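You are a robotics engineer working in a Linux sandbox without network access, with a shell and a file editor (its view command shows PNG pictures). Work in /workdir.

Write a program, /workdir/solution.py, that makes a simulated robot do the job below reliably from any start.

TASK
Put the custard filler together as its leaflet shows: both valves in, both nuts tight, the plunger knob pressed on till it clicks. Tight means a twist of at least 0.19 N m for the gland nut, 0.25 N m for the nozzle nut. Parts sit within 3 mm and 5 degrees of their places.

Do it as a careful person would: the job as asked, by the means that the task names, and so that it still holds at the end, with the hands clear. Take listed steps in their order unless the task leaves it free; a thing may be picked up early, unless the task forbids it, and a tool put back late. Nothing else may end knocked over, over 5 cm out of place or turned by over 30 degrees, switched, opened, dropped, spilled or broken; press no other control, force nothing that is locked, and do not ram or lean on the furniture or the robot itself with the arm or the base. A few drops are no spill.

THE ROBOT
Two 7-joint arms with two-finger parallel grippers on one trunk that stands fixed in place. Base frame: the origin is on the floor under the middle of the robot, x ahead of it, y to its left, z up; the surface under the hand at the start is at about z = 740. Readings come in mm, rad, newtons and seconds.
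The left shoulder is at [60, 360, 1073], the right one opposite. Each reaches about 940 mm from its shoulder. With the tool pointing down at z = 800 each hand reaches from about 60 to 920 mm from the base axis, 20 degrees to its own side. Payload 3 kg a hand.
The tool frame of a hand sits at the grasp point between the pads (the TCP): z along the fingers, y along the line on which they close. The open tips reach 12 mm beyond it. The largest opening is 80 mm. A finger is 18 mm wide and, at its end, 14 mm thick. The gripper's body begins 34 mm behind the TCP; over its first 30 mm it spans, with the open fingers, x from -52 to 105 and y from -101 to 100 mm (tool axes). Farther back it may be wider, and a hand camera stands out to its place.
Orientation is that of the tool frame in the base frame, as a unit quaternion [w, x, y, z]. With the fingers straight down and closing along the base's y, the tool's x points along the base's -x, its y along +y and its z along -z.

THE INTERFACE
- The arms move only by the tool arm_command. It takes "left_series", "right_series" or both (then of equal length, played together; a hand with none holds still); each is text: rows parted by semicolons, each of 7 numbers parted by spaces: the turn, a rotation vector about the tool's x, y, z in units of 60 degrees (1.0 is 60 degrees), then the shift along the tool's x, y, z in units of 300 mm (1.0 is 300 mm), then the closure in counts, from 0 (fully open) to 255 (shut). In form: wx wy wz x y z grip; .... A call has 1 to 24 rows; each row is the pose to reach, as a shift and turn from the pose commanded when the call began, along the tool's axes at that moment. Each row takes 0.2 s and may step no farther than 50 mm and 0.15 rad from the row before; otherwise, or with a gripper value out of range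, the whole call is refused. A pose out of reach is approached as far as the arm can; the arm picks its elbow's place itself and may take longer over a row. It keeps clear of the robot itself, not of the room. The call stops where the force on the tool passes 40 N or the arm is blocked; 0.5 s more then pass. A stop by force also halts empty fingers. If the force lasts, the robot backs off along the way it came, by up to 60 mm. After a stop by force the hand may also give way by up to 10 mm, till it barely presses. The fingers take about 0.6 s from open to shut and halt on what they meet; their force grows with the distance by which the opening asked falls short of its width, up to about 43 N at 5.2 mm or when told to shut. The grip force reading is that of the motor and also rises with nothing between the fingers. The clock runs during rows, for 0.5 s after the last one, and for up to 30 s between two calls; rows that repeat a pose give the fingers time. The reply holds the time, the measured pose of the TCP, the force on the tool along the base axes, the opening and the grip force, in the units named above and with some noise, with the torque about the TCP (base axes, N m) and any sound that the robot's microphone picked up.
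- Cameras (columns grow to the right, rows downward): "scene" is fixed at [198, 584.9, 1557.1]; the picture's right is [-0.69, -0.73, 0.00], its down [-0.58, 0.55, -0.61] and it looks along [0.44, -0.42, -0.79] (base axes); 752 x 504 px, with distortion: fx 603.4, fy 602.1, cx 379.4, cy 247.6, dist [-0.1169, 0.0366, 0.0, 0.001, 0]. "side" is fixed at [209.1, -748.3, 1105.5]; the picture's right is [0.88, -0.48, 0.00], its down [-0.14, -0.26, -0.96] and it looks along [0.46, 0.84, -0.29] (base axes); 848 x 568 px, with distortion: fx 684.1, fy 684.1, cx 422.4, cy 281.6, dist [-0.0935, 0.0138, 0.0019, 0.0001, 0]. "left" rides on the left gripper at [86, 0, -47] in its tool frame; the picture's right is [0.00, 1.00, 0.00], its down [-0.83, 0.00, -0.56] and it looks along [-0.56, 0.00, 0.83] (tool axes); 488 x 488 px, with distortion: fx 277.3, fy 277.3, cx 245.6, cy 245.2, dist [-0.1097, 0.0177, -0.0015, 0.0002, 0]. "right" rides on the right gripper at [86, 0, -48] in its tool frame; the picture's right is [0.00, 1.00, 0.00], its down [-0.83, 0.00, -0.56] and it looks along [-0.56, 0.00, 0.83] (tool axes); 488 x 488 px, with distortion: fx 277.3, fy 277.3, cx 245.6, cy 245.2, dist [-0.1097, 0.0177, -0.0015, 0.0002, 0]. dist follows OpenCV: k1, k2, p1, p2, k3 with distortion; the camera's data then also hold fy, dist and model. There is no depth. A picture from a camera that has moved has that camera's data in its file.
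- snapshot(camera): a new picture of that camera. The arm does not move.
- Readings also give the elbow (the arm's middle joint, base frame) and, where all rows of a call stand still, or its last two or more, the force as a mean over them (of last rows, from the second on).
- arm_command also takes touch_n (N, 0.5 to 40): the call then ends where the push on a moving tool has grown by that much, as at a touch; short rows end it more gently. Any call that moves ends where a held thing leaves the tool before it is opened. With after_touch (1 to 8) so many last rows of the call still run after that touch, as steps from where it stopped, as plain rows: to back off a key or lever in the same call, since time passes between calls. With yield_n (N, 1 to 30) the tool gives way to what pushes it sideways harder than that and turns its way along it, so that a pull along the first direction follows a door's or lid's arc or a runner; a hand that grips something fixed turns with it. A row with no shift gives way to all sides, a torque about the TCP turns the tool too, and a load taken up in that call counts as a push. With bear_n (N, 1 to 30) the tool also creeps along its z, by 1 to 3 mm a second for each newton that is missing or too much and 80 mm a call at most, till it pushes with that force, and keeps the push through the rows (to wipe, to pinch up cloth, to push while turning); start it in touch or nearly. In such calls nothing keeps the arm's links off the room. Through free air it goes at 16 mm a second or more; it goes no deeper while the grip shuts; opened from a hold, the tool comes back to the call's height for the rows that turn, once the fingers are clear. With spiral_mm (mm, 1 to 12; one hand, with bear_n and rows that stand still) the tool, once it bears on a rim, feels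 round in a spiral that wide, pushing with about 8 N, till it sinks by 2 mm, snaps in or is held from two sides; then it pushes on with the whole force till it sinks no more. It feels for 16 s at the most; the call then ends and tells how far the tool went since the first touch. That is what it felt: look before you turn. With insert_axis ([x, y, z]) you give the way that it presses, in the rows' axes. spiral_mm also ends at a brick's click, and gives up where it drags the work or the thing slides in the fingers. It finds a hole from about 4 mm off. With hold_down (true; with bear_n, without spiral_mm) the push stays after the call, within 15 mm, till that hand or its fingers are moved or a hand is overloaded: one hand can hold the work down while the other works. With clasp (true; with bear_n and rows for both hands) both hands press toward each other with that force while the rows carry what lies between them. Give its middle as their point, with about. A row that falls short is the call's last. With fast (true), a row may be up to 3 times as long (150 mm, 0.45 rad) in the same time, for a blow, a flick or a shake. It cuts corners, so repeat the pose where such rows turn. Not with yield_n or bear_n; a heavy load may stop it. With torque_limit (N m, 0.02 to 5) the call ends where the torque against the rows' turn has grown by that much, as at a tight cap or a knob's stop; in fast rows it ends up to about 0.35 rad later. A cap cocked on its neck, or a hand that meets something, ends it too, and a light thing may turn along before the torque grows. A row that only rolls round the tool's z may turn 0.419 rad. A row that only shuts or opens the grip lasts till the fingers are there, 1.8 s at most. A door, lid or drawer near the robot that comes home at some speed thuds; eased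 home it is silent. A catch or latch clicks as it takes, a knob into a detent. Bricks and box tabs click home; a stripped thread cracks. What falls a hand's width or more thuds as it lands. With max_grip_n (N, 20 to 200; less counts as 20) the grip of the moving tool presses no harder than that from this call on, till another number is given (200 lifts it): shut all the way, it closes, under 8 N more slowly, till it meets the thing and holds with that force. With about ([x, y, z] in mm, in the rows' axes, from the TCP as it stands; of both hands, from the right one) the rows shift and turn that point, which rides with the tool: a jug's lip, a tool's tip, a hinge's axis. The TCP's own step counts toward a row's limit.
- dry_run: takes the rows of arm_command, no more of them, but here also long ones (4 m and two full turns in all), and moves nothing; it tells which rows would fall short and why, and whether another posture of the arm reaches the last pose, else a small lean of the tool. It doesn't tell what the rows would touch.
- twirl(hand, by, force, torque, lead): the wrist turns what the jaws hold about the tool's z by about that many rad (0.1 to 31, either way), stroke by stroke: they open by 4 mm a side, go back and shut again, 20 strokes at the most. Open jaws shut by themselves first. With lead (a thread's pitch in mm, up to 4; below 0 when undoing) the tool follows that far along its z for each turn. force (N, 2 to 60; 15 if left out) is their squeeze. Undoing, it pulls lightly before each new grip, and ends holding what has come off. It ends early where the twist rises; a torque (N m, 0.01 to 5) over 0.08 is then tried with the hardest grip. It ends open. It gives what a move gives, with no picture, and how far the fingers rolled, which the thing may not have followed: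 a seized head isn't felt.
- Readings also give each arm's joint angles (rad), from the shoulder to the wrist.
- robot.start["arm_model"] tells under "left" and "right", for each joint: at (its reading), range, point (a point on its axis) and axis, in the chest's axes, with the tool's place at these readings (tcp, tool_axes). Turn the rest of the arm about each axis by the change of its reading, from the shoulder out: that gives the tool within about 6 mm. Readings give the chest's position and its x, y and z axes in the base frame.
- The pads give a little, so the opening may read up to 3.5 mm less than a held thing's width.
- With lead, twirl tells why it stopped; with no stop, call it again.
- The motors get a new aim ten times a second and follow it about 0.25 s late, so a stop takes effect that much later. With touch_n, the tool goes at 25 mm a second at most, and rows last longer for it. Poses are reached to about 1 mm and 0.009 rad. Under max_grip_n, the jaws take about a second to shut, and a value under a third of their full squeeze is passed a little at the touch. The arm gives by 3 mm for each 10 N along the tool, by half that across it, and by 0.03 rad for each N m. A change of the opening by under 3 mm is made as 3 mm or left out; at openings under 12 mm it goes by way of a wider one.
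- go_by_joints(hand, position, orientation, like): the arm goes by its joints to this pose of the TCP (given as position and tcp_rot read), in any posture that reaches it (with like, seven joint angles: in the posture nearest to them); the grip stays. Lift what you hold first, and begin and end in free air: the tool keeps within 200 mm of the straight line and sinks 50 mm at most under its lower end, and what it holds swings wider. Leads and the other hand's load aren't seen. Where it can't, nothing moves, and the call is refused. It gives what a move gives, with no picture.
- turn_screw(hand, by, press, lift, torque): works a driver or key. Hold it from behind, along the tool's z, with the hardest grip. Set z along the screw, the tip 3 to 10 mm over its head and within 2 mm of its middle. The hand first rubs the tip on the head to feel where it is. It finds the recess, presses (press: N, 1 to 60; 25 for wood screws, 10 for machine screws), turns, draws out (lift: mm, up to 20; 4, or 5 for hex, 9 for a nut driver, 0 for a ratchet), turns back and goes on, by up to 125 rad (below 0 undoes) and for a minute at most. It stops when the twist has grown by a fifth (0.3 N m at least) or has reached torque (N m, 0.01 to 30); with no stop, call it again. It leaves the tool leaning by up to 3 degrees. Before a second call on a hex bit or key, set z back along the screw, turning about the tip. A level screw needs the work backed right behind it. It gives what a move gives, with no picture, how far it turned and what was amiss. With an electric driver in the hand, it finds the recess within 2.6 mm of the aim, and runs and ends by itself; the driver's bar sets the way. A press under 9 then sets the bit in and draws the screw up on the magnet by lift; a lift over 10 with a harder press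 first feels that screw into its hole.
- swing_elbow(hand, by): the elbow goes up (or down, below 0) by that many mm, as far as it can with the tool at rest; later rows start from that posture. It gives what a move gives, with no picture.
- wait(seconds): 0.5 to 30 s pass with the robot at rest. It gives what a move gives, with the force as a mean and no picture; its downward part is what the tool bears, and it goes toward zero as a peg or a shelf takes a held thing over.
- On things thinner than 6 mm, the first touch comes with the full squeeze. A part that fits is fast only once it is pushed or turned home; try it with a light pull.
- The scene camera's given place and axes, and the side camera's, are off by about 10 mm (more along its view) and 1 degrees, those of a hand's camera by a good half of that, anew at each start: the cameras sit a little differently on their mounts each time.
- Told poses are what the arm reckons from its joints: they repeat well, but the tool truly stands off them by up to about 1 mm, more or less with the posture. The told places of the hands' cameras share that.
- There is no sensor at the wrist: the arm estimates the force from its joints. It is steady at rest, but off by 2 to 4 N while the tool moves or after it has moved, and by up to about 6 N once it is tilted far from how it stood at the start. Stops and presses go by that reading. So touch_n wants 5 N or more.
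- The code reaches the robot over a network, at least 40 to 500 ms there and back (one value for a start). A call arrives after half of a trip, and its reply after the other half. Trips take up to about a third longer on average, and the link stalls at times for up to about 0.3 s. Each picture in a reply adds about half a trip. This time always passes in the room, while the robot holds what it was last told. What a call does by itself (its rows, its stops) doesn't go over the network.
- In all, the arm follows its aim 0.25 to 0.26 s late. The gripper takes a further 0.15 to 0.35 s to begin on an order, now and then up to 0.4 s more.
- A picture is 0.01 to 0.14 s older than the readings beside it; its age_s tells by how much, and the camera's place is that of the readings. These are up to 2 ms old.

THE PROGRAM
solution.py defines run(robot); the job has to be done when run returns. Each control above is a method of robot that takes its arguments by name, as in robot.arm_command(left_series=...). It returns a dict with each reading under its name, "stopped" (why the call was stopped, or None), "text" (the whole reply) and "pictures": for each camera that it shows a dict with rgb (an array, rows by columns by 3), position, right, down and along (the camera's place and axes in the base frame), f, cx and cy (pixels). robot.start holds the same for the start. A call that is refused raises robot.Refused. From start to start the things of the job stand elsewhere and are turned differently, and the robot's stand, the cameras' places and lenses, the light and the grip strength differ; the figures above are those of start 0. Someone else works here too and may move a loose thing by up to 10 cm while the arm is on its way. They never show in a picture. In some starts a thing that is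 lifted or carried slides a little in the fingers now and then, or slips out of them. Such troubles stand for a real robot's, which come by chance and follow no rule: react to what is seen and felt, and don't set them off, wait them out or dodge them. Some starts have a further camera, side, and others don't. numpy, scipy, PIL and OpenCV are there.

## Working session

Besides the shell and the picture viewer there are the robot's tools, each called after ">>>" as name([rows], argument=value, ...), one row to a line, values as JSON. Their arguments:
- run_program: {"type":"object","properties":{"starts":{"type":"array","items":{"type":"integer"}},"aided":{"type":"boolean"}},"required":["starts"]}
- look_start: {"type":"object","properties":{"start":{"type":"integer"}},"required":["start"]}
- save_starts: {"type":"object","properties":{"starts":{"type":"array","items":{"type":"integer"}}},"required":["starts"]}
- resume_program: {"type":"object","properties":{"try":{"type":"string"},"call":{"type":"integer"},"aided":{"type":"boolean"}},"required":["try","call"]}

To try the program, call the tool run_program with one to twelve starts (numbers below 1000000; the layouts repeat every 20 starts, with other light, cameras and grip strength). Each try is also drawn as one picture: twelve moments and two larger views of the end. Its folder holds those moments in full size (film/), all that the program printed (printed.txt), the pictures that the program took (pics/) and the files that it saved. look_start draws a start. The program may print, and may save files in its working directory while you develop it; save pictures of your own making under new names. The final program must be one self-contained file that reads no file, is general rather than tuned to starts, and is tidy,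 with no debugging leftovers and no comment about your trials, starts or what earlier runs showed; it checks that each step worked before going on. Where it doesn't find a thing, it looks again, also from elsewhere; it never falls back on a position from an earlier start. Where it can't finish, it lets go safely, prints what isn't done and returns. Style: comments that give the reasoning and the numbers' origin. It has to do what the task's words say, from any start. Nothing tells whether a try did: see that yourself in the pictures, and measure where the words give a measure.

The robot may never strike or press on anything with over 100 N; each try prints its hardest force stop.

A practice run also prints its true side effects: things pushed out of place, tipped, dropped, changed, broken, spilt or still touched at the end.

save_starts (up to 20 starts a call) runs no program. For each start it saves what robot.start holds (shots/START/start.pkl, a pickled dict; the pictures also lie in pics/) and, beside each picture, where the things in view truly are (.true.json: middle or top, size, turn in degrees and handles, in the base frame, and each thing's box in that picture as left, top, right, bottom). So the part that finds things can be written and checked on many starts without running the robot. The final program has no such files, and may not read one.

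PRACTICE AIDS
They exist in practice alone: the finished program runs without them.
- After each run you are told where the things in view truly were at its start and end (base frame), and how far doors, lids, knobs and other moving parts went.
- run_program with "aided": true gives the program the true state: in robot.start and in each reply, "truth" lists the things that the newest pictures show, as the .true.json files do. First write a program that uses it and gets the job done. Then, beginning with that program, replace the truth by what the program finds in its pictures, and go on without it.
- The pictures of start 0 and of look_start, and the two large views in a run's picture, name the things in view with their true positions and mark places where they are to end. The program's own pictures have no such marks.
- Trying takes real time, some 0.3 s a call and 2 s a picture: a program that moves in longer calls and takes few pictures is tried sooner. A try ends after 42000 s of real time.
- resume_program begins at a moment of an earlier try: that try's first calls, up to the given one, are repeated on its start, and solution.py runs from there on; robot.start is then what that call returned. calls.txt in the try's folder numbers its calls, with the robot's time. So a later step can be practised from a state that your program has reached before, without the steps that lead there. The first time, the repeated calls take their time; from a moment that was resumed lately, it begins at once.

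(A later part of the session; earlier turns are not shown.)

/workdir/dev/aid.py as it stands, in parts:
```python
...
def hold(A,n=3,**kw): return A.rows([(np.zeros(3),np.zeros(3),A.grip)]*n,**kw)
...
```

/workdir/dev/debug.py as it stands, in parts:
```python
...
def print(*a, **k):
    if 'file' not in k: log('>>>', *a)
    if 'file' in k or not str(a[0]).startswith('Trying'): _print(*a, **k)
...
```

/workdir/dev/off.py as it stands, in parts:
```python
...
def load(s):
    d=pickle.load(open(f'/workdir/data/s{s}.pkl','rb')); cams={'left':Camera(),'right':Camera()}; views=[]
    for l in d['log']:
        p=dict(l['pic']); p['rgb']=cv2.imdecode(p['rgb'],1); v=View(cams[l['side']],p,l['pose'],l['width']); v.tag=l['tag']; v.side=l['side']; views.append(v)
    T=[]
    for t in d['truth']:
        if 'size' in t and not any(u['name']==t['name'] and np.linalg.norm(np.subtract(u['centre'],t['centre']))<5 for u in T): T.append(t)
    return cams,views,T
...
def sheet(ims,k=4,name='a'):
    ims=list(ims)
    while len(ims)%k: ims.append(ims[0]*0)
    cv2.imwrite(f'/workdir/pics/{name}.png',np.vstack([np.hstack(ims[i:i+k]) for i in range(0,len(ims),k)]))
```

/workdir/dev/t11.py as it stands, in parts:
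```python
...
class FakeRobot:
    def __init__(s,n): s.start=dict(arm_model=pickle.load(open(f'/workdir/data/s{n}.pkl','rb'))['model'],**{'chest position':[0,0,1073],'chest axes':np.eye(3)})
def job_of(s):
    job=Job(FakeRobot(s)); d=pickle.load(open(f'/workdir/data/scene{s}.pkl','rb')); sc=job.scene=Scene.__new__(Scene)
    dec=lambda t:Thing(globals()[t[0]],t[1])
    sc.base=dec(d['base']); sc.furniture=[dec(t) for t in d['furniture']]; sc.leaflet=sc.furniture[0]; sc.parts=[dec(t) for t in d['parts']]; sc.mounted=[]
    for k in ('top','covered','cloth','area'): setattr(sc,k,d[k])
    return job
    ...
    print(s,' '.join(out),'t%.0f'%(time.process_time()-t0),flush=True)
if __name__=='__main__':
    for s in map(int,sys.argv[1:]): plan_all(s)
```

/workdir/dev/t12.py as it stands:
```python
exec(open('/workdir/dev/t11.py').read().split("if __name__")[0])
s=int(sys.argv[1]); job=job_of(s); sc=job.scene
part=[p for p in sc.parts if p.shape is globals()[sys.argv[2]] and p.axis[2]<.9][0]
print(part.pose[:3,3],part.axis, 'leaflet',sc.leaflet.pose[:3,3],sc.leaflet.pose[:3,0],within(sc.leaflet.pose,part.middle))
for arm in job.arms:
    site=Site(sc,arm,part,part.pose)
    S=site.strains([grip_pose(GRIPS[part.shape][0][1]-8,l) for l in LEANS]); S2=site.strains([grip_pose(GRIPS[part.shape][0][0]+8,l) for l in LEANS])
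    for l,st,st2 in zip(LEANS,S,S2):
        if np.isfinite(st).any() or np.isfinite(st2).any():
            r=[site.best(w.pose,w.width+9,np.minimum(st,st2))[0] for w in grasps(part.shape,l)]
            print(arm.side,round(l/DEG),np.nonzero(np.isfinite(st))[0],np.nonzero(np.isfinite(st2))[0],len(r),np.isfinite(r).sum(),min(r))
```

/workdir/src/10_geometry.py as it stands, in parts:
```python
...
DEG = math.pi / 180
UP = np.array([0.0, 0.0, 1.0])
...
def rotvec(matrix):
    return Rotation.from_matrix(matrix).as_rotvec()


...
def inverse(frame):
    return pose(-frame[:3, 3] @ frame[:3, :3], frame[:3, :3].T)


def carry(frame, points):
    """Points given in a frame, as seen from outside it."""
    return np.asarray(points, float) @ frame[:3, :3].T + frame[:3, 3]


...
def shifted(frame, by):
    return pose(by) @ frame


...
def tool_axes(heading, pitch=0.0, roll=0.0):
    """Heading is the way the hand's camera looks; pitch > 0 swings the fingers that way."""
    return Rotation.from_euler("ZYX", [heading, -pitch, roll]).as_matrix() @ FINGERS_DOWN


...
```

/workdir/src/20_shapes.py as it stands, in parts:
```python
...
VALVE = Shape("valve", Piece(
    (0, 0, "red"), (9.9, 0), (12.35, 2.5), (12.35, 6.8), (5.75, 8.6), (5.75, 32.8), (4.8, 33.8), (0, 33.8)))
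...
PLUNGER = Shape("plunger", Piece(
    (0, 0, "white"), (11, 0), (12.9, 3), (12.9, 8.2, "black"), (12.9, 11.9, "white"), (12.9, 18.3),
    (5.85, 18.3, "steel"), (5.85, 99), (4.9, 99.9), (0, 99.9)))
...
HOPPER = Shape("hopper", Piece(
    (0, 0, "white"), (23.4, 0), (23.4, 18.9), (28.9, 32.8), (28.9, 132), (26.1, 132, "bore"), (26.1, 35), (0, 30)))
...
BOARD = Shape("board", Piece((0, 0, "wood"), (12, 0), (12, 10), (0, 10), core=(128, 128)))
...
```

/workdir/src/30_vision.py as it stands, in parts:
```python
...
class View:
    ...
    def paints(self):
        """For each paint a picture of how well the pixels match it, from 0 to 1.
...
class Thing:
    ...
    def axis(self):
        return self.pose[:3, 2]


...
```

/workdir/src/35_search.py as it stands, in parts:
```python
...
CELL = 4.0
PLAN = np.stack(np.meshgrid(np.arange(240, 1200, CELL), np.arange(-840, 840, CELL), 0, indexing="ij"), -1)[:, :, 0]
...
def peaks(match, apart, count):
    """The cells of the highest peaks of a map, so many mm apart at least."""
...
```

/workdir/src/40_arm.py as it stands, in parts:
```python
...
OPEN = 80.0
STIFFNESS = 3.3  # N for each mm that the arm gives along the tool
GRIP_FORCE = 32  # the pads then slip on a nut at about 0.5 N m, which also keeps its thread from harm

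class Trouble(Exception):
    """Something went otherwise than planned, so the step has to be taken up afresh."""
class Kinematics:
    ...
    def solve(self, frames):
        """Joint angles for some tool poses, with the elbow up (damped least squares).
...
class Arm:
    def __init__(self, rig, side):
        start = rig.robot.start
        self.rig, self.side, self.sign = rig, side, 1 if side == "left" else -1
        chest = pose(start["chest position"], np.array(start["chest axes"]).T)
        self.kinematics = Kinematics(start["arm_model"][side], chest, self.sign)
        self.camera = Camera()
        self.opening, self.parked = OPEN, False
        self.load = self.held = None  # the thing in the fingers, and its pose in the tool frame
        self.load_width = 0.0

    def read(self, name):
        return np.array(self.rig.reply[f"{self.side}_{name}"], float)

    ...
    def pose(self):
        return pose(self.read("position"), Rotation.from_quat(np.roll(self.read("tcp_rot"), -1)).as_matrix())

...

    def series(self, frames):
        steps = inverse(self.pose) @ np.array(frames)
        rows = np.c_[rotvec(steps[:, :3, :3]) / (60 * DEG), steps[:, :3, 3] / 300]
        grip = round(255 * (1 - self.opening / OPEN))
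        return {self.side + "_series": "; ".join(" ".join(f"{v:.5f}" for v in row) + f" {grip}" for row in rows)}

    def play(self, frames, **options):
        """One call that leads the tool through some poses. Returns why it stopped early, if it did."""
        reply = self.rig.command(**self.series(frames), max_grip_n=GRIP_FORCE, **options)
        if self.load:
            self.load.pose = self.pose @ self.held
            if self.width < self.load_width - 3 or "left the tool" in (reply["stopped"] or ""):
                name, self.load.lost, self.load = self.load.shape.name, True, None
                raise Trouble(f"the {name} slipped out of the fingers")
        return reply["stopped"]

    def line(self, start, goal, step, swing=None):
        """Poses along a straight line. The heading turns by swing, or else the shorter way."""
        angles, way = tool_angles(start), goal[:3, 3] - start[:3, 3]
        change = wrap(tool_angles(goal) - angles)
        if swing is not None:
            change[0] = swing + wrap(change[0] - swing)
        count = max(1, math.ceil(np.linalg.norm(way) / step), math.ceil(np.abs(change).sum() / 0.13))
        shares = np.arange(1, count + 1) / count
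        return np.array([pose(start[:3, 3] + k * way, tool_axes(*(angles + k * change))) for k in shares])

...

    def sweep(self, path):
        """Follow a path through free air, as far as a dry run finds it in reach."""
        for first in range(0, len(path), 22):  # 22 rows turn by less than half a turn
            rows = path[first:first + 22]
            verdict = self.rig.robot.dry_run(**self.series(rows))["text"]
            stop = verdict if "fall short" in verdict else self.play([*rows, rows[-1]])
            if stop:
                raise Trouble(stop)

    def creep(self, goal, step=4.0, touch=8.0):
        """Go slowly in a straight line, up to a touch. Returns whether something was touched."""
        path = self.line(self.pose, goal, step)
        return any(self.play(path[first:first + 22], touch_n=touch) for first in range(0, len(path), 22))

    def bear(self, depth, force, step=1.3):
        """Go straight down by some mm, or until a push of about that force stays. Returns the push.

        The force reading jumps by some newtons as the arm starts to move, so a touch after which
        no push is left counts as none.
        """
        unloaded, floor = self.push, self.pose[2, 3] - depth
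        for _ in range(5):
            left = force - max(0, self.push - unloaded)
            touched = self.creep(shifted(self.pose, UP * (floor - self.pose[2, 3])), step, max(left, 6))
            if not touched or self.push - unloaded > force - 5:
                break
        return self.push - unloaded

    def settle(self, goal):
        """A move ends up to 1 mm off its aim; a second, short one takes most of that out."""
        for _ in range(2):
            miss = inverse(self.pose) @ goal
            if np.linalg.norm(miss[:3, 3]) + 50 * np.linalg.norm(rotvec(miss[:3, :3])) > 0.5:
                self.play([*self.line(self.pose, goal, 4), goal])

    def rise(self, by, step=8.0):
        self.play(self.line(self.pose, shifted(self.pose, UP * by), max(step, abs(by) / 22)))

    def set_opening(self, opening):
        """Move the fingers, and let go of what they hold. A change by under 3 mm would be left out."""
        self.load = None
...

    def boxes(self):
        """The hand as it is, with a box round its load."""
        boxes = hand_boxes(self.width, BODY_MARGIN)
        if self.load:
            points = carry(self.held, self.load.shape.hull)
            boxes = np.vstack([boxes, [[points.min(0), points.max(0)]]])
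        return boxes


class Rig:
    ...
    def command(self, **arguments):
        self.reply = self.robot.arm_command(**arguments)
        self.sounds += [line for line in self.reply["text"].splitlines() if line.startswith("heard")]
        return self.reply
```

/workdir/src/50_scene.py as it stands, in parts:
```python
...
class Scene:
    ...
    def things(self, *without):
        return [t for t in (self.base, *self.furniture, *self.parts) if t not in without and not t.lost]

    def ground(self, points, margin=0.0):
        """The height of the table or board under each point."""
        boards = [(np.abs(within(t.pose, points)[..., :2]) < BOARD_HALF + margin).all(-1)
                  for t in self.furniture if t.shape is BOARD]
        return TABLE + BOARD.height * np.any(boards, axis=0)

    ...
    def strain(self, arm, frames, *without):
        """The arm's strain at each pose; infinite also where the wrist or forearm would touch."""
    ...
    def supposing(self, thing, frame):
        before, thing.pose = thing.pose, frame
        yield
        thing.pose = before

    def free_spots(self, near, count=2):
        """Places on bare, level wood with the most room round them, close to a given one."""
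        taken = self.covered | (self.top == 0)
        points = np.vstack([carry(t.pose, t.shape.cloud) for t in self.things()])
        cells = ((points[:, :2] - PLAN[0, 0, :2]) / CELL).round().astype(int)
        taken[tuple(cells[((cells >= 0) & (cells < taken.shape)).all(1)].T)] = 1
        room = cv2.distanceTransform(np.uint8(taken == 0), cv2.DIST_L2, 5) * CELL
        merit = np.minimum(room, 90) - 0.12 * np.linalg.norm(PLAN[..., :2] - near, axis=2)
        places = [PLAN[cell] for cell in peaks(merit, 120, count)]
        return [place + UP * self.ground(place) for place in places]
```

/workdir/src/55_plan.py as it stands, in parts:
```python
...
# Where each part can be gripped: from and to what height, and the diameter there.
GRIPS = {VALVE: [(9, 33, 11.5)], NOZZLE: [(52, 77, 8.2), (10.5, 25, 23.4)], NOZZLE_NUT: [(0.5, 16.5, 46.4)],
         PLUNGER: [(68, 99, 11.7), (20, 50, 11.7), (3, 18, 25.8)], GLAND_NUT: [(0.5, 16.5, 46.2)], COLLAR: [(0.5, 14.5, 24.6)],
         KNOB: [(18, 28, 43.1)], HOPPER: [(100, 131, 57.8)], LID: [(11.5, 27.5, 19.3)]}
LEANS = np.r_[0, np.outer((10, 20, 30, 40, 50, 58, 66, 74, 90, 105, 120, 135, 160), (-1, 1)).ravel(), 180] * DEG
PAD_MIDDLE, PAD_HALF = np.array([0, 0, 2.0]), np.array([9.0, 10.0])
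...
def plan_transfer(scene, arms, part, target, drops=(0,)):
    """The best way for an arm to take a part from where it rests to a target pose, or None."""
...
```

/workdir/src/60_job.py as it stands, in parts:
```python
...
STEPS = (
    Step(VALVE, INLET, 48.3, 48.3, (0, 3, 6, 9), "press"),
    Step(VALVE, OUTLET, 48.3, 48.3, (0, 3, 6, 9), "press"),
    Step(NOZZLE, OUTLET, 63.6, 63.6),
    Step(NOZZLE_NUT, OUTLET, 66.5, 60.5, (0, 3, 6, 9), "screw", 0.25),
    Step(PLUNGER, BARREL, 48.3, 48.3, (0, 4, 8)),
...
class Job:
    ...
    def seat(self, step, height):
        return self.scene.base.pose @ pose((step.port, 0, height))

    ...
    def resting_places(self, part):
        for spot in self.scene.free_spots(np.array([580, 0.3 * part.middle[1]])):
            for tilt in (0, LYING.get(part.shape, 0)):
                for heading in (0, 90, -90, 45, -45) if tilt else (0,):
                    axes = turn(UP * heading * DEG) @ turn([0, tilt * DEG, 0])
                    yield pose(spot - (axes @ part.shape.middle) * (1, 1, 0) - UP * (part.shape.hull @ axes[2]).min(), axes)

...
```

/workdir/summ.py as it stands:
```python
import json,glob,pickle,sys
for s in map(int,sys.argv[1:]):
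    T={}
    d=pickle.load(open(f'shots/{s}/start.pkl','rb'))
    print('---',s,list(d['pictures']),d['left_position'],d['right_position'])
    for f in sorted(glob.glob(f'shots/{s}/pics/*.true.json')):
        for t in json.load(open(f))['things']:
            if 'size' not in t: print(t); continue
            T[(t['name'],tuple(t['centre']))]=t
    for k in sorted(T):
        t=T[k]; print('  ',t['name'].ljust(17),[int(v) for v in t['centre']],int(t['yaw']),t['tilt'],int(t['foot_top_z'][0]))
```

```bash
cd /workdir && python - <<'EOF'
import re
p='src/40_arm.py'; s=open(p).read()
a=s.index("    def series(self, frames):"); b=s.index("    def line(self, start")
s=s[:a]+'''    def series(self, frames):
        steps = inverse(self.aim) @ np.array(frames)
        rows = np.c_[rotvec(steps[:, :3, :3]) / (60 * DEG), steps[:, :3, 3] / 300]
        grip = round(255 * (1 - self.opening / OPEN))
        return {self.side + "_series": "; ".join(" ".join(f"{v:.5f}" for v in row) + f" {grip}" for row in rows)}

    def play(self, frames, **options):
        """Lead the tool through some poses. Returns why it stopped early, if it did."""
        for first in range(0, len(frames), ROWS):
            rows = frames[first:first + ROWS]
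            stop = self.rig.command(**self.series(rows), max_grip_n=GRIP_FORCE, **options)["stopped"]
            self.aim = self.pose if stop else rows[-1]
            if self.load:
                self.load.pose = self.pose @ self.held
                if self.width < self.load_width - 3 or "left the tool" in (stop or ""):
                    name, self.load.lost, self.load = self.load.shape.name, True, None
                    raise Trouble(f"the {name} slipped out of the fingers")
            if stop:
                return stop
        return None

'''+s[b:]
a=s.index("    def sweep(self, path):"); b=s.index("    def boxes(self):")
s=s[:a]+'''    def sweep(self, path):
        """Follow a path through free air, as far as a dry run finds it in reach."""
        for first in range(0, len(path), ROWS - 1):
            rows = path[first:first + ROWS - 1]
            verdict = self.rig.robot.dry_run(**self.series(rows))["text"]
            stop = verdict if "fall short" in verdict else self.play([*rows, rows[-1]])
            if stop:
                raise Trouble(stop)

    def creep(self, goal, step=4.0, touch=8.0):
        """Go slowly in a straight line, up to a touch. Returns whether something was touched."""
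        return bool(self.play(self.line(self.aim, goal, step), touch_n=touch))

    def bear(self, floor, force, until=lambda: False):
        """Go straight down to a height, or until the hand pushes with some force.

        Readings jump by some newtons in motion, so after the first touch it goes in short, still steps.
        """
        unloaded = self.push
        self.creep(shifted(self.aim, UP * (floor - self.pose[2, 3])), 1.3)
        for _ in range(25):
            step = min(3, (force - self.push + unloaded) / STIFFNESS, (FORCE_STOP - 2 - self.push) / STIFFNESS)
            if step < 0.4 or self.pose[2, 3] < floor + 0.5 or until():
                break
            if self.play([shifted(self.aim, -UP * step * share) for share in (0.5, 1, 1, 1)]):
                break
        self.play([*self.line(self.aim, shifted(self.aim, UP * (self.pose - self.aim)[2, 3]), 3), ])

    def settle(self, goal):
        """A move ends up to 1 mm off its aim; a second, short one takes most of that out."""
        for _ in range(2):
            self.aim, miss = self.pose, inverse(self.pose) @ goal
            if np.linalg.norm(miss[:3, 3]) + 50 * np.linalg.norm(rotvec(miss[:3, :3])) > 0.5:
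                self.play([*self.line(self.aim, goal, 4), goal])

    def rise(self, by, step=8.0):
        self.play(self.line(self.aim, shifted(self.aim, UP * by), step))

    def set_opening(self, opening):
        """Move the fingers, and let go of what they hold. A change by under 3 mm would be left out."""
        self.load = None
        if abs(opening - self.opening) >= 3:
            self.opening = min(opening, OPEN)
            self.play([self.aim] * 3)

'''+s[b:]
s=s.replace('''        self.opening, self.parked = OPEN, False
''','''        self.aim = self.pose  # as last commanded; a push bends the arm away from it
        self.opening, self.parked = OPEN, False
''')
s=s.replace('''STIFFNESS = 3.3  # N for each mm that the arm gives along the tool
''','''ROWS = 23  # in one call; they then turn by less than half a turn
FORCE_STOP = 40.0
STIFFNESS = 3.3  # N for each mm that the arm gives along the tool, at the most
''')
open(p,'w').write(s)
EOF
export OPENBLAS_NUM_THREADS=1; sed -i 's/for w in grasps(part.shape,l)/for z in GRIPS[part.shape] for w in grasps(part.shape,z,l)/; s/min(r))/min(r+[np.inf]))/' dev/t12.py
sed -i "s/\*\*{'chest position'/left_position=[0,0,0],right_position=[0,0,0],left_tcp_rot=[0,0,1,0],right_tcp_rot=[0,0,1,0],**{'chest position'/" dev/t11.py
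python dev/t12.py 111 VALVE; python dev/t12.py 114 VALVE; python dev/t12.py 116 PLUNGER
```

```text
[537.94  59.87 753.56] [-0.1  -0.96 -0.26] leaflet [870.48 107.09 741.28] [-0.14 -0.99  0.  ] [ 109.27 -144.83  287.9 ]
left 40 [] [0] 27 0 inf
left -50 [14] [14] 25 0 inf
left 50 [ 0  1  2 23] [ 0  1  2 23] 25 0 inf
left -58 [14] [14] 28 0 inf
left 58 [ 0  1  2 23] [ 0  1  2 23] 28 0 inf
left 66 [ 0  1  2 23] [ 0  1  2 23] 30 0 inf
left 74 [ 0  1  2 23] [ 0  1  2 23] 31 0 inf
left 90 [ 0  1  2 22 23] [ 0  1  2 22 23] 31 4 1.3968040586485873
left -105 [14] [14] 28 0 inf
left 105 [ 0  1  2 22 23] [ 0  1  2 22 23] 28 8 0.8560811829150203
left -120 [10 11 12 13 14] [10 11 12 13 14] 18 3 1.6059307803865777
left 120 [ 0  1  2 22 23] [ 0  1  2 22 23] 18 3 1.3878520131790775
left -135 [11 12 13] [11 12 13] 7 1 2.288283845132551
left 135 [ 0  1 23] [ 0  1 23] 7 0 inf
left -160 [12 13 14] [12 13 14] 0 0 inf
left 160 [ 0  1  2 23] [ 0  1  2 22 23] 0 0 inf
right -40 [] [12] 27 0 inf
right -50 [11 12] [11 12] 25 0 inf
right -58 [11 12] [11 12] 28 0 inf
right -66 [11 12] [11 12] 30 0 inf
right -74 [11 12 13] [11 12 13] 31 0 inf
right 74 [1] [1] 31 0 inf
right -90 [10 11 12 13 14] [10 11 12 13 14] 31 4 1.381194796803906
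right 90 [2] [2] 31 0 inf
right -105 [10 11 12 13 14] [10 11 12 13 14] 28 8 0.8404036787932938
right 105 [1 2] [1 2] 28 0 inf
right -120 [10 11 12 13 14] [10 11 12 13 14] 18 3 1.372106219265782
right 120 [1 2] [1 2] 18 0 inf
right -135 [11 12 13 14] [11 12 13 14] 7 1 2.22383266737219
right 135 [1 2] [1 2] 7 0 inf
right -160 [12 13 14] [12 13 14] 0 0 inf
right 160 [1 2] [1 2] 0 0 inf
[896.42 538.38 754.46] [ 0.96 -0.02 -0.27] leaflet [1035.68  210.9   743.73] [ 0.3  -0.96  0.  ] [-348.87   -3.93   21.33]
[570.34 148.13 755.09] [-0.15 -0.98 -0.09] leaflet [1027.12  207.39  742.29] [-0.11 -0.99  0.  ] [ 159.45 -203.8   400.65]
left 30 [0] [0] 56 0 inf
left -40 [10 14] [14] 97 0 inf
left 40 [ 0  1  2 22 23] [ 0  1  2 23] 65 0 inf
left -50 [14] [14] 107 0 inf
left 50 [ 0  1  2 23] [0 1 2] 83 7 0.8209991133306314
left 58 [ 0  1  2 23] [0 1 2] 129 32 0.7059845548957209
left 66 [ 0  1  2 23] [ 0  1  2 23] 149 37 0.5980352905000593
left 74 [ 0  1  2 23] [ 0  1  2 23] 151 43 0.4796573345670925
left -90 [10 11 14] [10 11 14] 148 12 2.613303952096878
left 90 [ 0  1  2 22 23] [ 0  1  2 22 23] 148 56 0.2999083056478816
left -105 [10 11 12 13 14] [10 11 12 13 14] 149 61 0.6051384933494275
left 105 [ 0  1  2 22 23] [ 0  1  2 22 23] 149 61 0.34839761831644506
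left -120 [10 11 12 13] [10 11 12 13] 116 44 0.6007217672945453
left 120 [ 0  1 22 23] [ 0  1 22 23] 114 31 0.8523636510821773
left -135 [11 12 13 14] [11 12 13 14] 67 28 0.7832109753180878
left 135 [ 0  1  2 22 23] [ 0  1  2 22 23] 89 0 inf
left -160 [12] [12] 52 0 inf
left 160 [0] [0] 52 0 inf
right -30 [12] [12] 64 0 inf
right -40 [10 11 12] [11 12] 97 0 inf
right -50 [11 12] [12] 107 0 inf
right -58 [11 12 13] [12 13] 106 0 inf
right 58 [] [1] 129 4 3.734778020490731
right -66 [11 12 13] [11 12 13] 130 26 1.4500073735653005
right 66 [1] [1] 149 6 3.114059926616954
right -74 [11 12 13 14] [11 12 13 14] 151 43 0.7064794197029617
right 74 [1 2] [1 2] 151 7 3.34380539038382
right -90 [10 11 12 13 14] [10 11 12 13 14] 148 56 0.2761311461641075
right 90 [2] [2] 148 0 inf
right -105 [10 11 12 13 14] [10 11 12 13 14] 149 61 0.32455347979581345
right 105 [1 2] [1 2] 149 9 2.7572602322227033
right -120 [11 12 13 14] [11 12 13 14] 116 44 0.5389024515203322
right 120 [1 2] [1 2] 114 5 3.2163434581993275
right -135 [12 13 14] [12 13 14] 67 28 1.0796655224316436
right 135 [1 2] [1 2] 89 0 inf
```

```bash
cd /workdir && export OPENBLAS_NUM_THREADS=1; python summ.py 111 114 116 2>/dev/null | cut -c1-700; cat > dev/t13.py <<'EOF'
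exec(open('/workdir/dev/t11.py').read().split("if __name__")[0])
# top-down drawing of cached scenes
ims=[]
for s in map(int,sys.argv[1:]):
    job=job_of(s); sc=job.scene; im=np.full((480,840,3),255,np.uint8)
    px=lambda P:np.c_[(840-P[:,1])/2,(1200-P[:,0])/2].astype(int)
    for q in px(PLAN[sc.top>0][::3]): cv2.circle(im,tuple(map(int,q)),1,(200,225,240),-1)
    for q in px(sc.cloth): cv2.circle(im,tuple(map(int,q)),1,(150,150,150),-1)
    col=dict(red=(0,0,255),green=(0,160,0),blue=(255,0,0),yellow=(0,200,220),white=(170,170,170),black=(0,0,0),steel=(120,100,100),wood=(80,150,200))
    for t in sc.things():
        for q in px(carry(t.pose,t.shape.cloud)): cv2.circle(im,tuple(map(int,q)),0,col[t.shape.paints[0]],-1)
    cv2.putText(im,str(s),(10,30),0,1,(0,0,0)); ims.append(im[40:,60:780])
sheet(ims,2)
EOF
python dev/t13.py 111 114 116 101
```

```text
(no output)
```

View /workdir/pics/a.png

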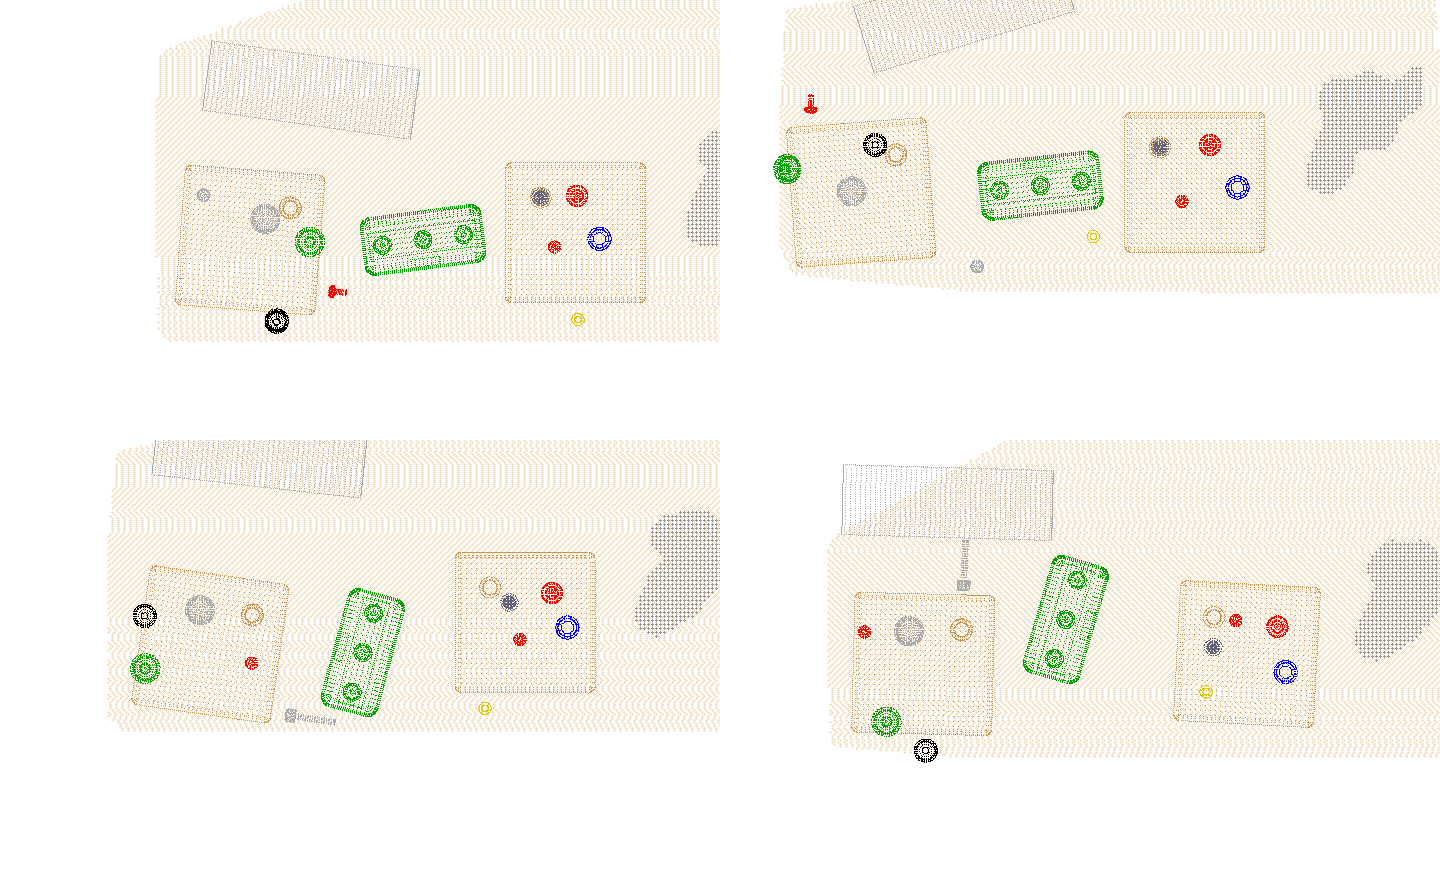

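```bash
cd /workdir && export OPENBLAS_NUM_THREADS=1; cat > dev/t14.py <<'EOF'
exec(open('/workdir/dev/t11.py').read().split("if __name__")[0])
job=job_of(114); sc=job.scene; arm=job.arms[0]
part=[p for p in sc.parts if p.shape is VALVE and p.axis[2]<.9][0]
print(part.middle)
for pitch in (0,10,20,30,40,50,60):
    fr=np.array([pose(part.middle+UP*z,tool_axes(h*DEG,pitch*DEG)) for z in (0,100) for h in (0,12,30)]+[pose(part.middle,tool_axes(180*DEG,-pitch*DEG))])
    j,st=arm.kinematics.solve(fr); print(pitch,st,sc.strain(arm,fr,part),j[0])
for s,shape,step in ((111,VALVE,STEPS[0]),(116,PLUNGER,STEPS[4])):
    job=job_of(s); sc=job.scene
    part=[p for p in sc.parts if p.shape is shape and p.axis[2]<.9][0]
    for rest in job.resting_places(part):
        plan=plan_transfer(sc,job.arms,part,rest)
        with sc.supposing(part,rest): p2=plan_transfer(sc,job.arms,part,job.seat(step,step.rest),step.drops)
        print(s,rest[:3,3],rest[:3,2],plan and (plan.arm.side,plan.grasp.lean/DEG),p2 and (p2.arm.side,p2.grasp.lean/DEG))
EOF
python dev/t14.py
```

```text
[912.68 538.02 749.86]
0 [inf inf inf inf inf inf inf] [inf inf inf inf inf inf inf] [-0.21  1.29 -0.    0.8   0.    1.33 -0.21]
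10 [inf inf inf inf inf inf inf] [inf inf inf inf inf inf inf] [-0.22  1.22  0.02  0.85  0.02  0.9  -0.23]
20 [inf inf inf inf inf inf inf] [inf inf inf inf inf inf inf] [-0.23  1.56  0.04  0.8   0.05  0.83 -0.26]
30 [ inf  inf  inf 0.51 0.45 0.6   inf] [ inf  inf  inf 0.51 0.45 0.6   inf] [-0.25  1.45  0.08  0.8   0.1   0.49 -0.34]
40 [1.28 1.19 1.41 0.16 0.13 0.2   inf] [inf inf inf inf inf inf inf] [-0.28  1.43  0.16  0.83  0.18  0.21 -0.48]
50 [1.29 1.29 1.33 0.11 0.12 0.13 2.37] [inf inf inf inf inf inf inf] [-0.36  1.48  0.37  0.87  0.24 -0.01 -0.72]
60 [ inf  inf  inf 0.52 0.6  0.39  inf] [inf inf inf inf inf inf inf] [-0.48  1.61  0.78  0.82  0.22 -0.17 -1.13]
111 [ 808. -192.  740.] [0. 0. 1.] None ('right', np.float64(0.0))
111 [ 791.6  -192.    753.59] [ 0.97  0.   -0.24] ('right', np.float64(-105.0)) None
111 [ 808.   -208.4   753.59] [ 0.    0.97 -0.24] ('right', np.float64(-105.0)) None
111 [ 808.   -175.6   753.59] [ 0.   -0.97 -0.24] ('right', np.float64(-105.0)) None
111 [ 796.4  -203.6   753.59] [ 0.69  0.69 -0.24] None None
111 [ 796.4  -180.4   753.59] [ 0.69 -0.69 -0.24] ('right', np.float64(-105.0)) None
111 [764.  -4. 740.] [0. 0. 1.] None ('left', np.float64(10.0))
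111 [747.6   -4.   753.59] [ 0.97  0.   -0.24] ('right', np.float64(-119.99999999999999)) None
111 [764.   -20.4  753.59] [ 0.    0.97 -0.24] ('left', np.float64(90.0)) None
111 [764.    12.4  753.59] [ 0.   -0.97 -0.24] ('right', np.float64(-90.0)) None
111 [752.4  -15.6  753.59] [ 0.69  0.69 -0.24] ('left', np.float64(119.99999999999999)) None
111 [752.4    7.6  753.59] [ 0.69 -0.69 -0.24] ('left', np.float64(119.99999999999999)) None
116 [892.  76. 740.] [0. 0. 1.] None ('left', np.float64(40.0))
116 [842.2   76.   754.26] [ 1.    0.   -0.08] ('left', np.float64(-119.99999999999999)) None
116 [892.    26.2  754.26] [ 0.    1.   -0.08] None None
116 [892.   125.8  754.26] [ 0.   -1.   -0.08] None None
116 [856.79  40.79 754.26] [ 0.7   0.7  -0.08] None None
116 [856.79 111.21 754.26] [ 0.7  -0.7  -0.08] ('left', np.float64(119.99999999999999)) None
116 [912. -52. 740.] [0. 0. 1.] None None
116 [862.2  -52.   754.26] [ 1.    0.   -0.08] None None
116 [ 912.   -101.8   754.26] [ 0.    1.   -0.08] None None
116 [912.    -2.2  754.26] [ 0.   -1.   -0.08] None None
116 [876.79 -87.21 754.26] [ 0.7   0.7  -0.08] None None
116 [876.79 -16.79 754.26] [ 0.7  -0.7  -0.08] None None
```

```bash
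cd /workdir && export OPENBLAS_NUM_THREADS=1; python - <<'EOF'
p='src/50_scene.py'; s=open(p).read()
a=s.index("    def free_spots")
s=s[:a]+'''    def free_spots(self, near, count=5):
        """Places on bare, level wood with the most room round them, close to a given one."""
        taken = self.covered | (self.top == 0)
        points = np.vstack([carry(t.pose, t.shape.pieces[0].rings[:, :3] if t.shape is BOARD else t.shape.cloud)
                            for t in self.things()])
        cells = ((points[:, :2] - PLAN[0, 0, :2]) / CELL).round().astype(int)
        taken[tuple(cells[((cells >= 0) & (cells < taken.shape)).all(1)].T)] = 1
        room = cv2.distanceTransform(np.uint8(taken == 0), cv2.DIST_L2, 5) * CELL
        merit = np.minimum(room, 75) - np.linalg.norm((PLAN[..., :2] - near) * (0.15, 0.07), axis=2)
        places = [PLAN[cell] for cell in peaks(merit, 100, count) if room[cell] > 40]
        return [place + UP * self.ground(place) for place in places]
'''
open(p,'w').write(s)
p='src/55_plan.py'; s=open(p).read()
s=s.replace("120, 135, 160)","120, 135, 148, 162)")
s=s.replace("VALVE: [(9, 33, 11.5)]","VALVE: [(9, 33, 11.5), (2, 7.5, 24.7)]")
open(p,'w').write(s)
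EOF
cat >> dev/t14.py <<'EOF'
job=job_of(114); sc=job.scene; step=STEPS[0]
part=[p for p in sc.parts if p.shape is VALVE and p.axis[2]<.9][0]
[p for p in sc.parts if p.shape is HOPPER][0].lost=True
for rest in job.resting_places(part):
    plan=plan_transfer(sc,job.arms,part,rest)
    with sc.supposing(part,rest): p2=plan_transfer(sc,job.arms,part,job.seat(step,step.rest),step.drops)
    print(114,rest[:3,3],rest[:3,2],plan and (plan.arm.side,plan.grasp.lean/DEG,plan.grasp.width),p2 and (p2.arm.side,p2.grasp.lean/DEG))
EOF
time python dev/t14.py | tail -n +9 | sed 's/np.float64//g' | grep -v "None None" | cut -c1-120
```

```text
111 [576. 188. 750.] [0. 0. 1.] None ('left', (0.0))
111 [559.6  188.   763.59] [ 0.97  0.   -0.24] ('left', (105.0)) None
111 [564.4  176.4  763.59] [ 0.69  0.69 -0.24] ('left', (105.0)) None
111 [564.4  199.6  763.59] [ 0.69 -0.69 -0.24] ('left', (105.0)) None
111 [580. 288. 750.] [0. 0. 1.] None ('left', (0.0))
111 [563.6  288.   763.59] [ 0.97  0.   -0.24] ('left', (105.0)) None
111 [580.   271.6  763.59] [ 0.    0.97 -0.24] ('left', (90.0)) ('left', (50.0))
111 [580.   304.4  763.59] [ 0.   -0.97 -0.24] ('left', (105.0)) None
111 [568.4  276.4  763.59] [ 0.69  0.69 -0.24] ('left', (105.0)) ('left', (58.00000000000001))
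111 [568.4  299.6  763.59] [ 0.69 -0.69 -0.24] ('left', (105.0)) None
111 [ 516. -224.  740.] [0. 0. 1.] None ('left', (0.0))
111 [ 499.6  -224.    753.59] [ 0.97  0.   -0.24] ('left', (105.0)) None
111 [ 516.   -240.4   753.59] [ 0.    0.97 -0.24] ('right', (-105.0)) None
111 [ 516.   -207.6   753.59] [ 0.   -0.97 -0.24] ('left', (105.0)) None
111 [ 504.4  -235.6   753.59] [ 0.69  0.69 -0.24] ('left', (105.0)) None
111 [ 504.4  -212.4   753.59] [ 0.69 -0.69 -0.24] ('left', (105.0)) None
111 [764.  -4. 740.] [0. 0. 1.] None ('left', (10.0))
111 [747.6   -4.   753.59] [ 0.97  0.   -0.24] ('right', (-105.0)) None
111 [764.   -20.4  753.59] [ 0.    0.97 -0.24] ('left', (90.0)) None
111 [764.    12.4  753.59] [ 0.   -0.97 -0.24] ('right', (-90.0)) None
111 [752.4  -15.6  753.59] [ 0.69  0.69 -0.24] ('left', (105.0)) None
111 [752.4    7.6  753.59] [ 0.69 -0.69 -0.24] ('left', (105.0)) None
111 [ 508. -104.  740.] [0. 0. 1.] None ('right', (0.0))
111 [ 491.6  -104.    753.59] [ 0.97  0.   -0.24] ('left', (105.0)) None
111 [ 508.   -120.4   753.59] [ 0.    0.97 -0.24] ('right', (-119.99999999999999)) None
111 [508.   -87.6  753.59] [ 0.   -0.97 -0.24] ('right', (-105.0)) ('left', (58.00000000000001))
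111 [ 496.4  -115.6   753.59] [ 0.69  0.69 -0.24] ('left', (105.0)) None
111 [496.4  -92.4  753.59] [ 0.69 -0.69 -0.24] ('left', (105.0)) None
116 [648. 300. 750.] [0. 0. 1.] ('right', (-66.0)) ('left', (0.0))
116 [598.2  300.   764.26] [ 1.    0.   -0.08] ('left', (90.0)) None
116 [648.   250.2  764.26] [ 0.    1.   -0.08] ('left', (90.0)) ('left', (74.0))
116 [648.   349.8  764.26] [ 0.   -1.   -0.08] ('left', (-119.99999999999999)) ('left', (74.0))
116 [612.79 264.79 764.26] [ 0.7   0.7  -0.08] ('left', (90.0)) None
116 [612.79 335.21 764.26] [ 0.7  -0.7  -0.08] ('left', (90.0)) None
116 [ 616. -124.  740.] [0. 0. 1.] ('right', (-74.0)) ('left', (0.0))
116 [ 566.2  -124.    754.26] [ 1.    0.   -0.08] ('left', (90.0)) None
116 [ 616.   -173.8   754.26] [ 0.    1.   -0.08] ('right', (-105.0)) ('right', (74.0))
116 [616.   -74.2  754.26] [ 0.   -1.   -0.08] ('right', (-90.0)) ('right', (-74.0))
116 [ 580.79 -159.21  754.26] [ 0.7   0.7  -0.08] ('left', (90.0)) None
116 [580.79 -88.79 754.26] [ 0.7  -0.7  -0.08] ('left', (90.0)) ('right', (74.0))
116 [ 680. -256.  750.] [0. 0. 1.] ('right', (-74.0)) ('right', (0.0))
116 [ 630.2  -256.    764.26] [ 1.    0.   -0.08] ('right', (-90.0)) ('right', (74.0))
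116 [ 680.   -305.8   764.26] [ 0.    1.   -0.08] ('right', (-105.0)) ('right', (74.0))
116 [ 680.   -206.2   764.26] [ 0.   -1.   -0.08] ('right', (-90.0)) ('right', (74.0))
116 [ 644.79 -291.21  764.26] [ 0.7   0.7  -0.08] ('right', (-90.0)) ('right', (74.0))
116 [ 644.79 -220.79  764.26] [ 0.7  -0.7  -0.08] ('right', (-90.0)) ('right', (74.0))
116 [ 620. -548.  740.] [0. 0. 1.] ('right', (-74.0)) ('right', (0.0))
116 [ 570.2  -548.    754.26] [ 1.    0.   -0.08] ('right', (-90.0)) ('right', (74.0))
116 [ 620.   -597.8   754.26] [ 0.    1.   -0.08] ('right', (-90.0)) ('right', (74.0))
116 [ 620.   -498.2   754.26] [ 0.   -1.   -0.08] ('right', (-90.0)) ('right', (74.0))
116 [ 584.79 -583.21  754.26] [ 0.7   0.7  -0.08] ('right', (-105.0)) ('right', (74.0))
116 [ 584.79 -512.79  754.26] [ 0.7  -0.7  -0.08] ('right', (-90.0)) ('right', (74.0))
116 [868.  80. 740.] [0. 0. 1.] None ('left', (29.999999999999996))
116 [818.2   80.   754.26] [ 1.    0.   -0.08] ('left', (105.0)) None
116 [832.79  44.79 754.26] [ 0.7   0.7  -0.08] ('left', (-105.0)) None
116 [832.79 115.21 754.26] [ 0.7  -0.7  -0.08] ('left', (105.0)) None
114 [612. 112. 740.] [0. 0. 1.] None ('right', (0.0))
114 [612.    95.6  753.59] [ 0.    0.97 -0.24] ('left', (-148.0), 24.7) None
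114 [612.   128.4  753.59] [ 0.   -0.97 -0.24] None ('right', (58.00000000000001))
114 [600.4  100.4  753.59] [ 0.69  0.69 -0.24] ('left', (-148.0), 24.7) None
114 [676. 368. 750.] [0. 0. 1.] None ('left', (0.0))
114 [659.6  368.   763.59] [ 0.97  0.   -0.24] ('left', (-135.0), 24.7) None
114 [676.   351.6  763.59] [ 0.    0.97 -0.24] ('left', (-148.0), 24.7) ('left', (58.00000000000001))
114 [676.   384.4  763.59] [ 0.   -0.97 -0.24] ('left', (-148.0), 24.7) ('left', (50.0))
114 [664.4  356.4  763.59] [ 0.69  0.69 -0.24] ('left', (-135.0), 24.7) ('left', (58.00000000000001))
114 [664.4  379.6  763.59] [ 0.69 -0.69 -0.24] ('left', (-135.0), 24.7) ('left', (58.00000000000001))
114 [668. 468. 750.] [0. 0. 1.] None ('left', (0.0))
114 [651.6  468.   763.59] [ 0.97  0.   -0.24] ('left', (-135.0), 24.7) None
114 [668.   451.6  763.59] [ 0.    0.97 -0.24] ('left', (-148.0), 24.7) ('left', (58.00000000000001))
114 [668.   484.4  763.59] [ 0.   -0.97 -0.24] ('left', (-148.0), 24.7) ('left', (58.00000000000001))
114 [656.4  456.4  763.59] [ 0.69  0.69 -0.24] ('left', (-135.0), 24.7) ('left', (58.00000000000001))
114 [656.4  479.6  763.59] [ 0.69 -0.69 -0.24] ('left', (-148.0), 24.7) ('left', (58.00000000000001))
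114 [652. 236. 740.] [0. 0. 1.] None ('left', (0.0))
114 [652.   252.4  753.59] [ 0.   -0.97 -0.24] ('left', (-135.0), 24.7) None
114 [596.  12. 740.] [0. 0. 1.] None ('right', (0.0))
114 [579.6   12.   753.59] [ 0.97  0.   -0.24] ('left', (-135.0), 24.7) None
114 [596.    -4.4  753.59] [ 0.    0.97 -0.24] ('left', (-148.0), 24.7) ('right', (58.00000000000001))
114 [596.    28.4  753.59] [ 0.   -0.97 -0.24] ('left', (-148.0), 24.7) ('right', (58.00000000000001))
114 [584.4    0.4  753.59] [ 0.69  0.69 -0.24] ('left', (-148.0), 24.7) None
114 [584.4   23.6  753.59] [ 0.69 -0.69 -0.24] ('left', (-135.0), 24.7) None
real	1m58.611s
user	1m58.257s
sys	0m0.346s
```

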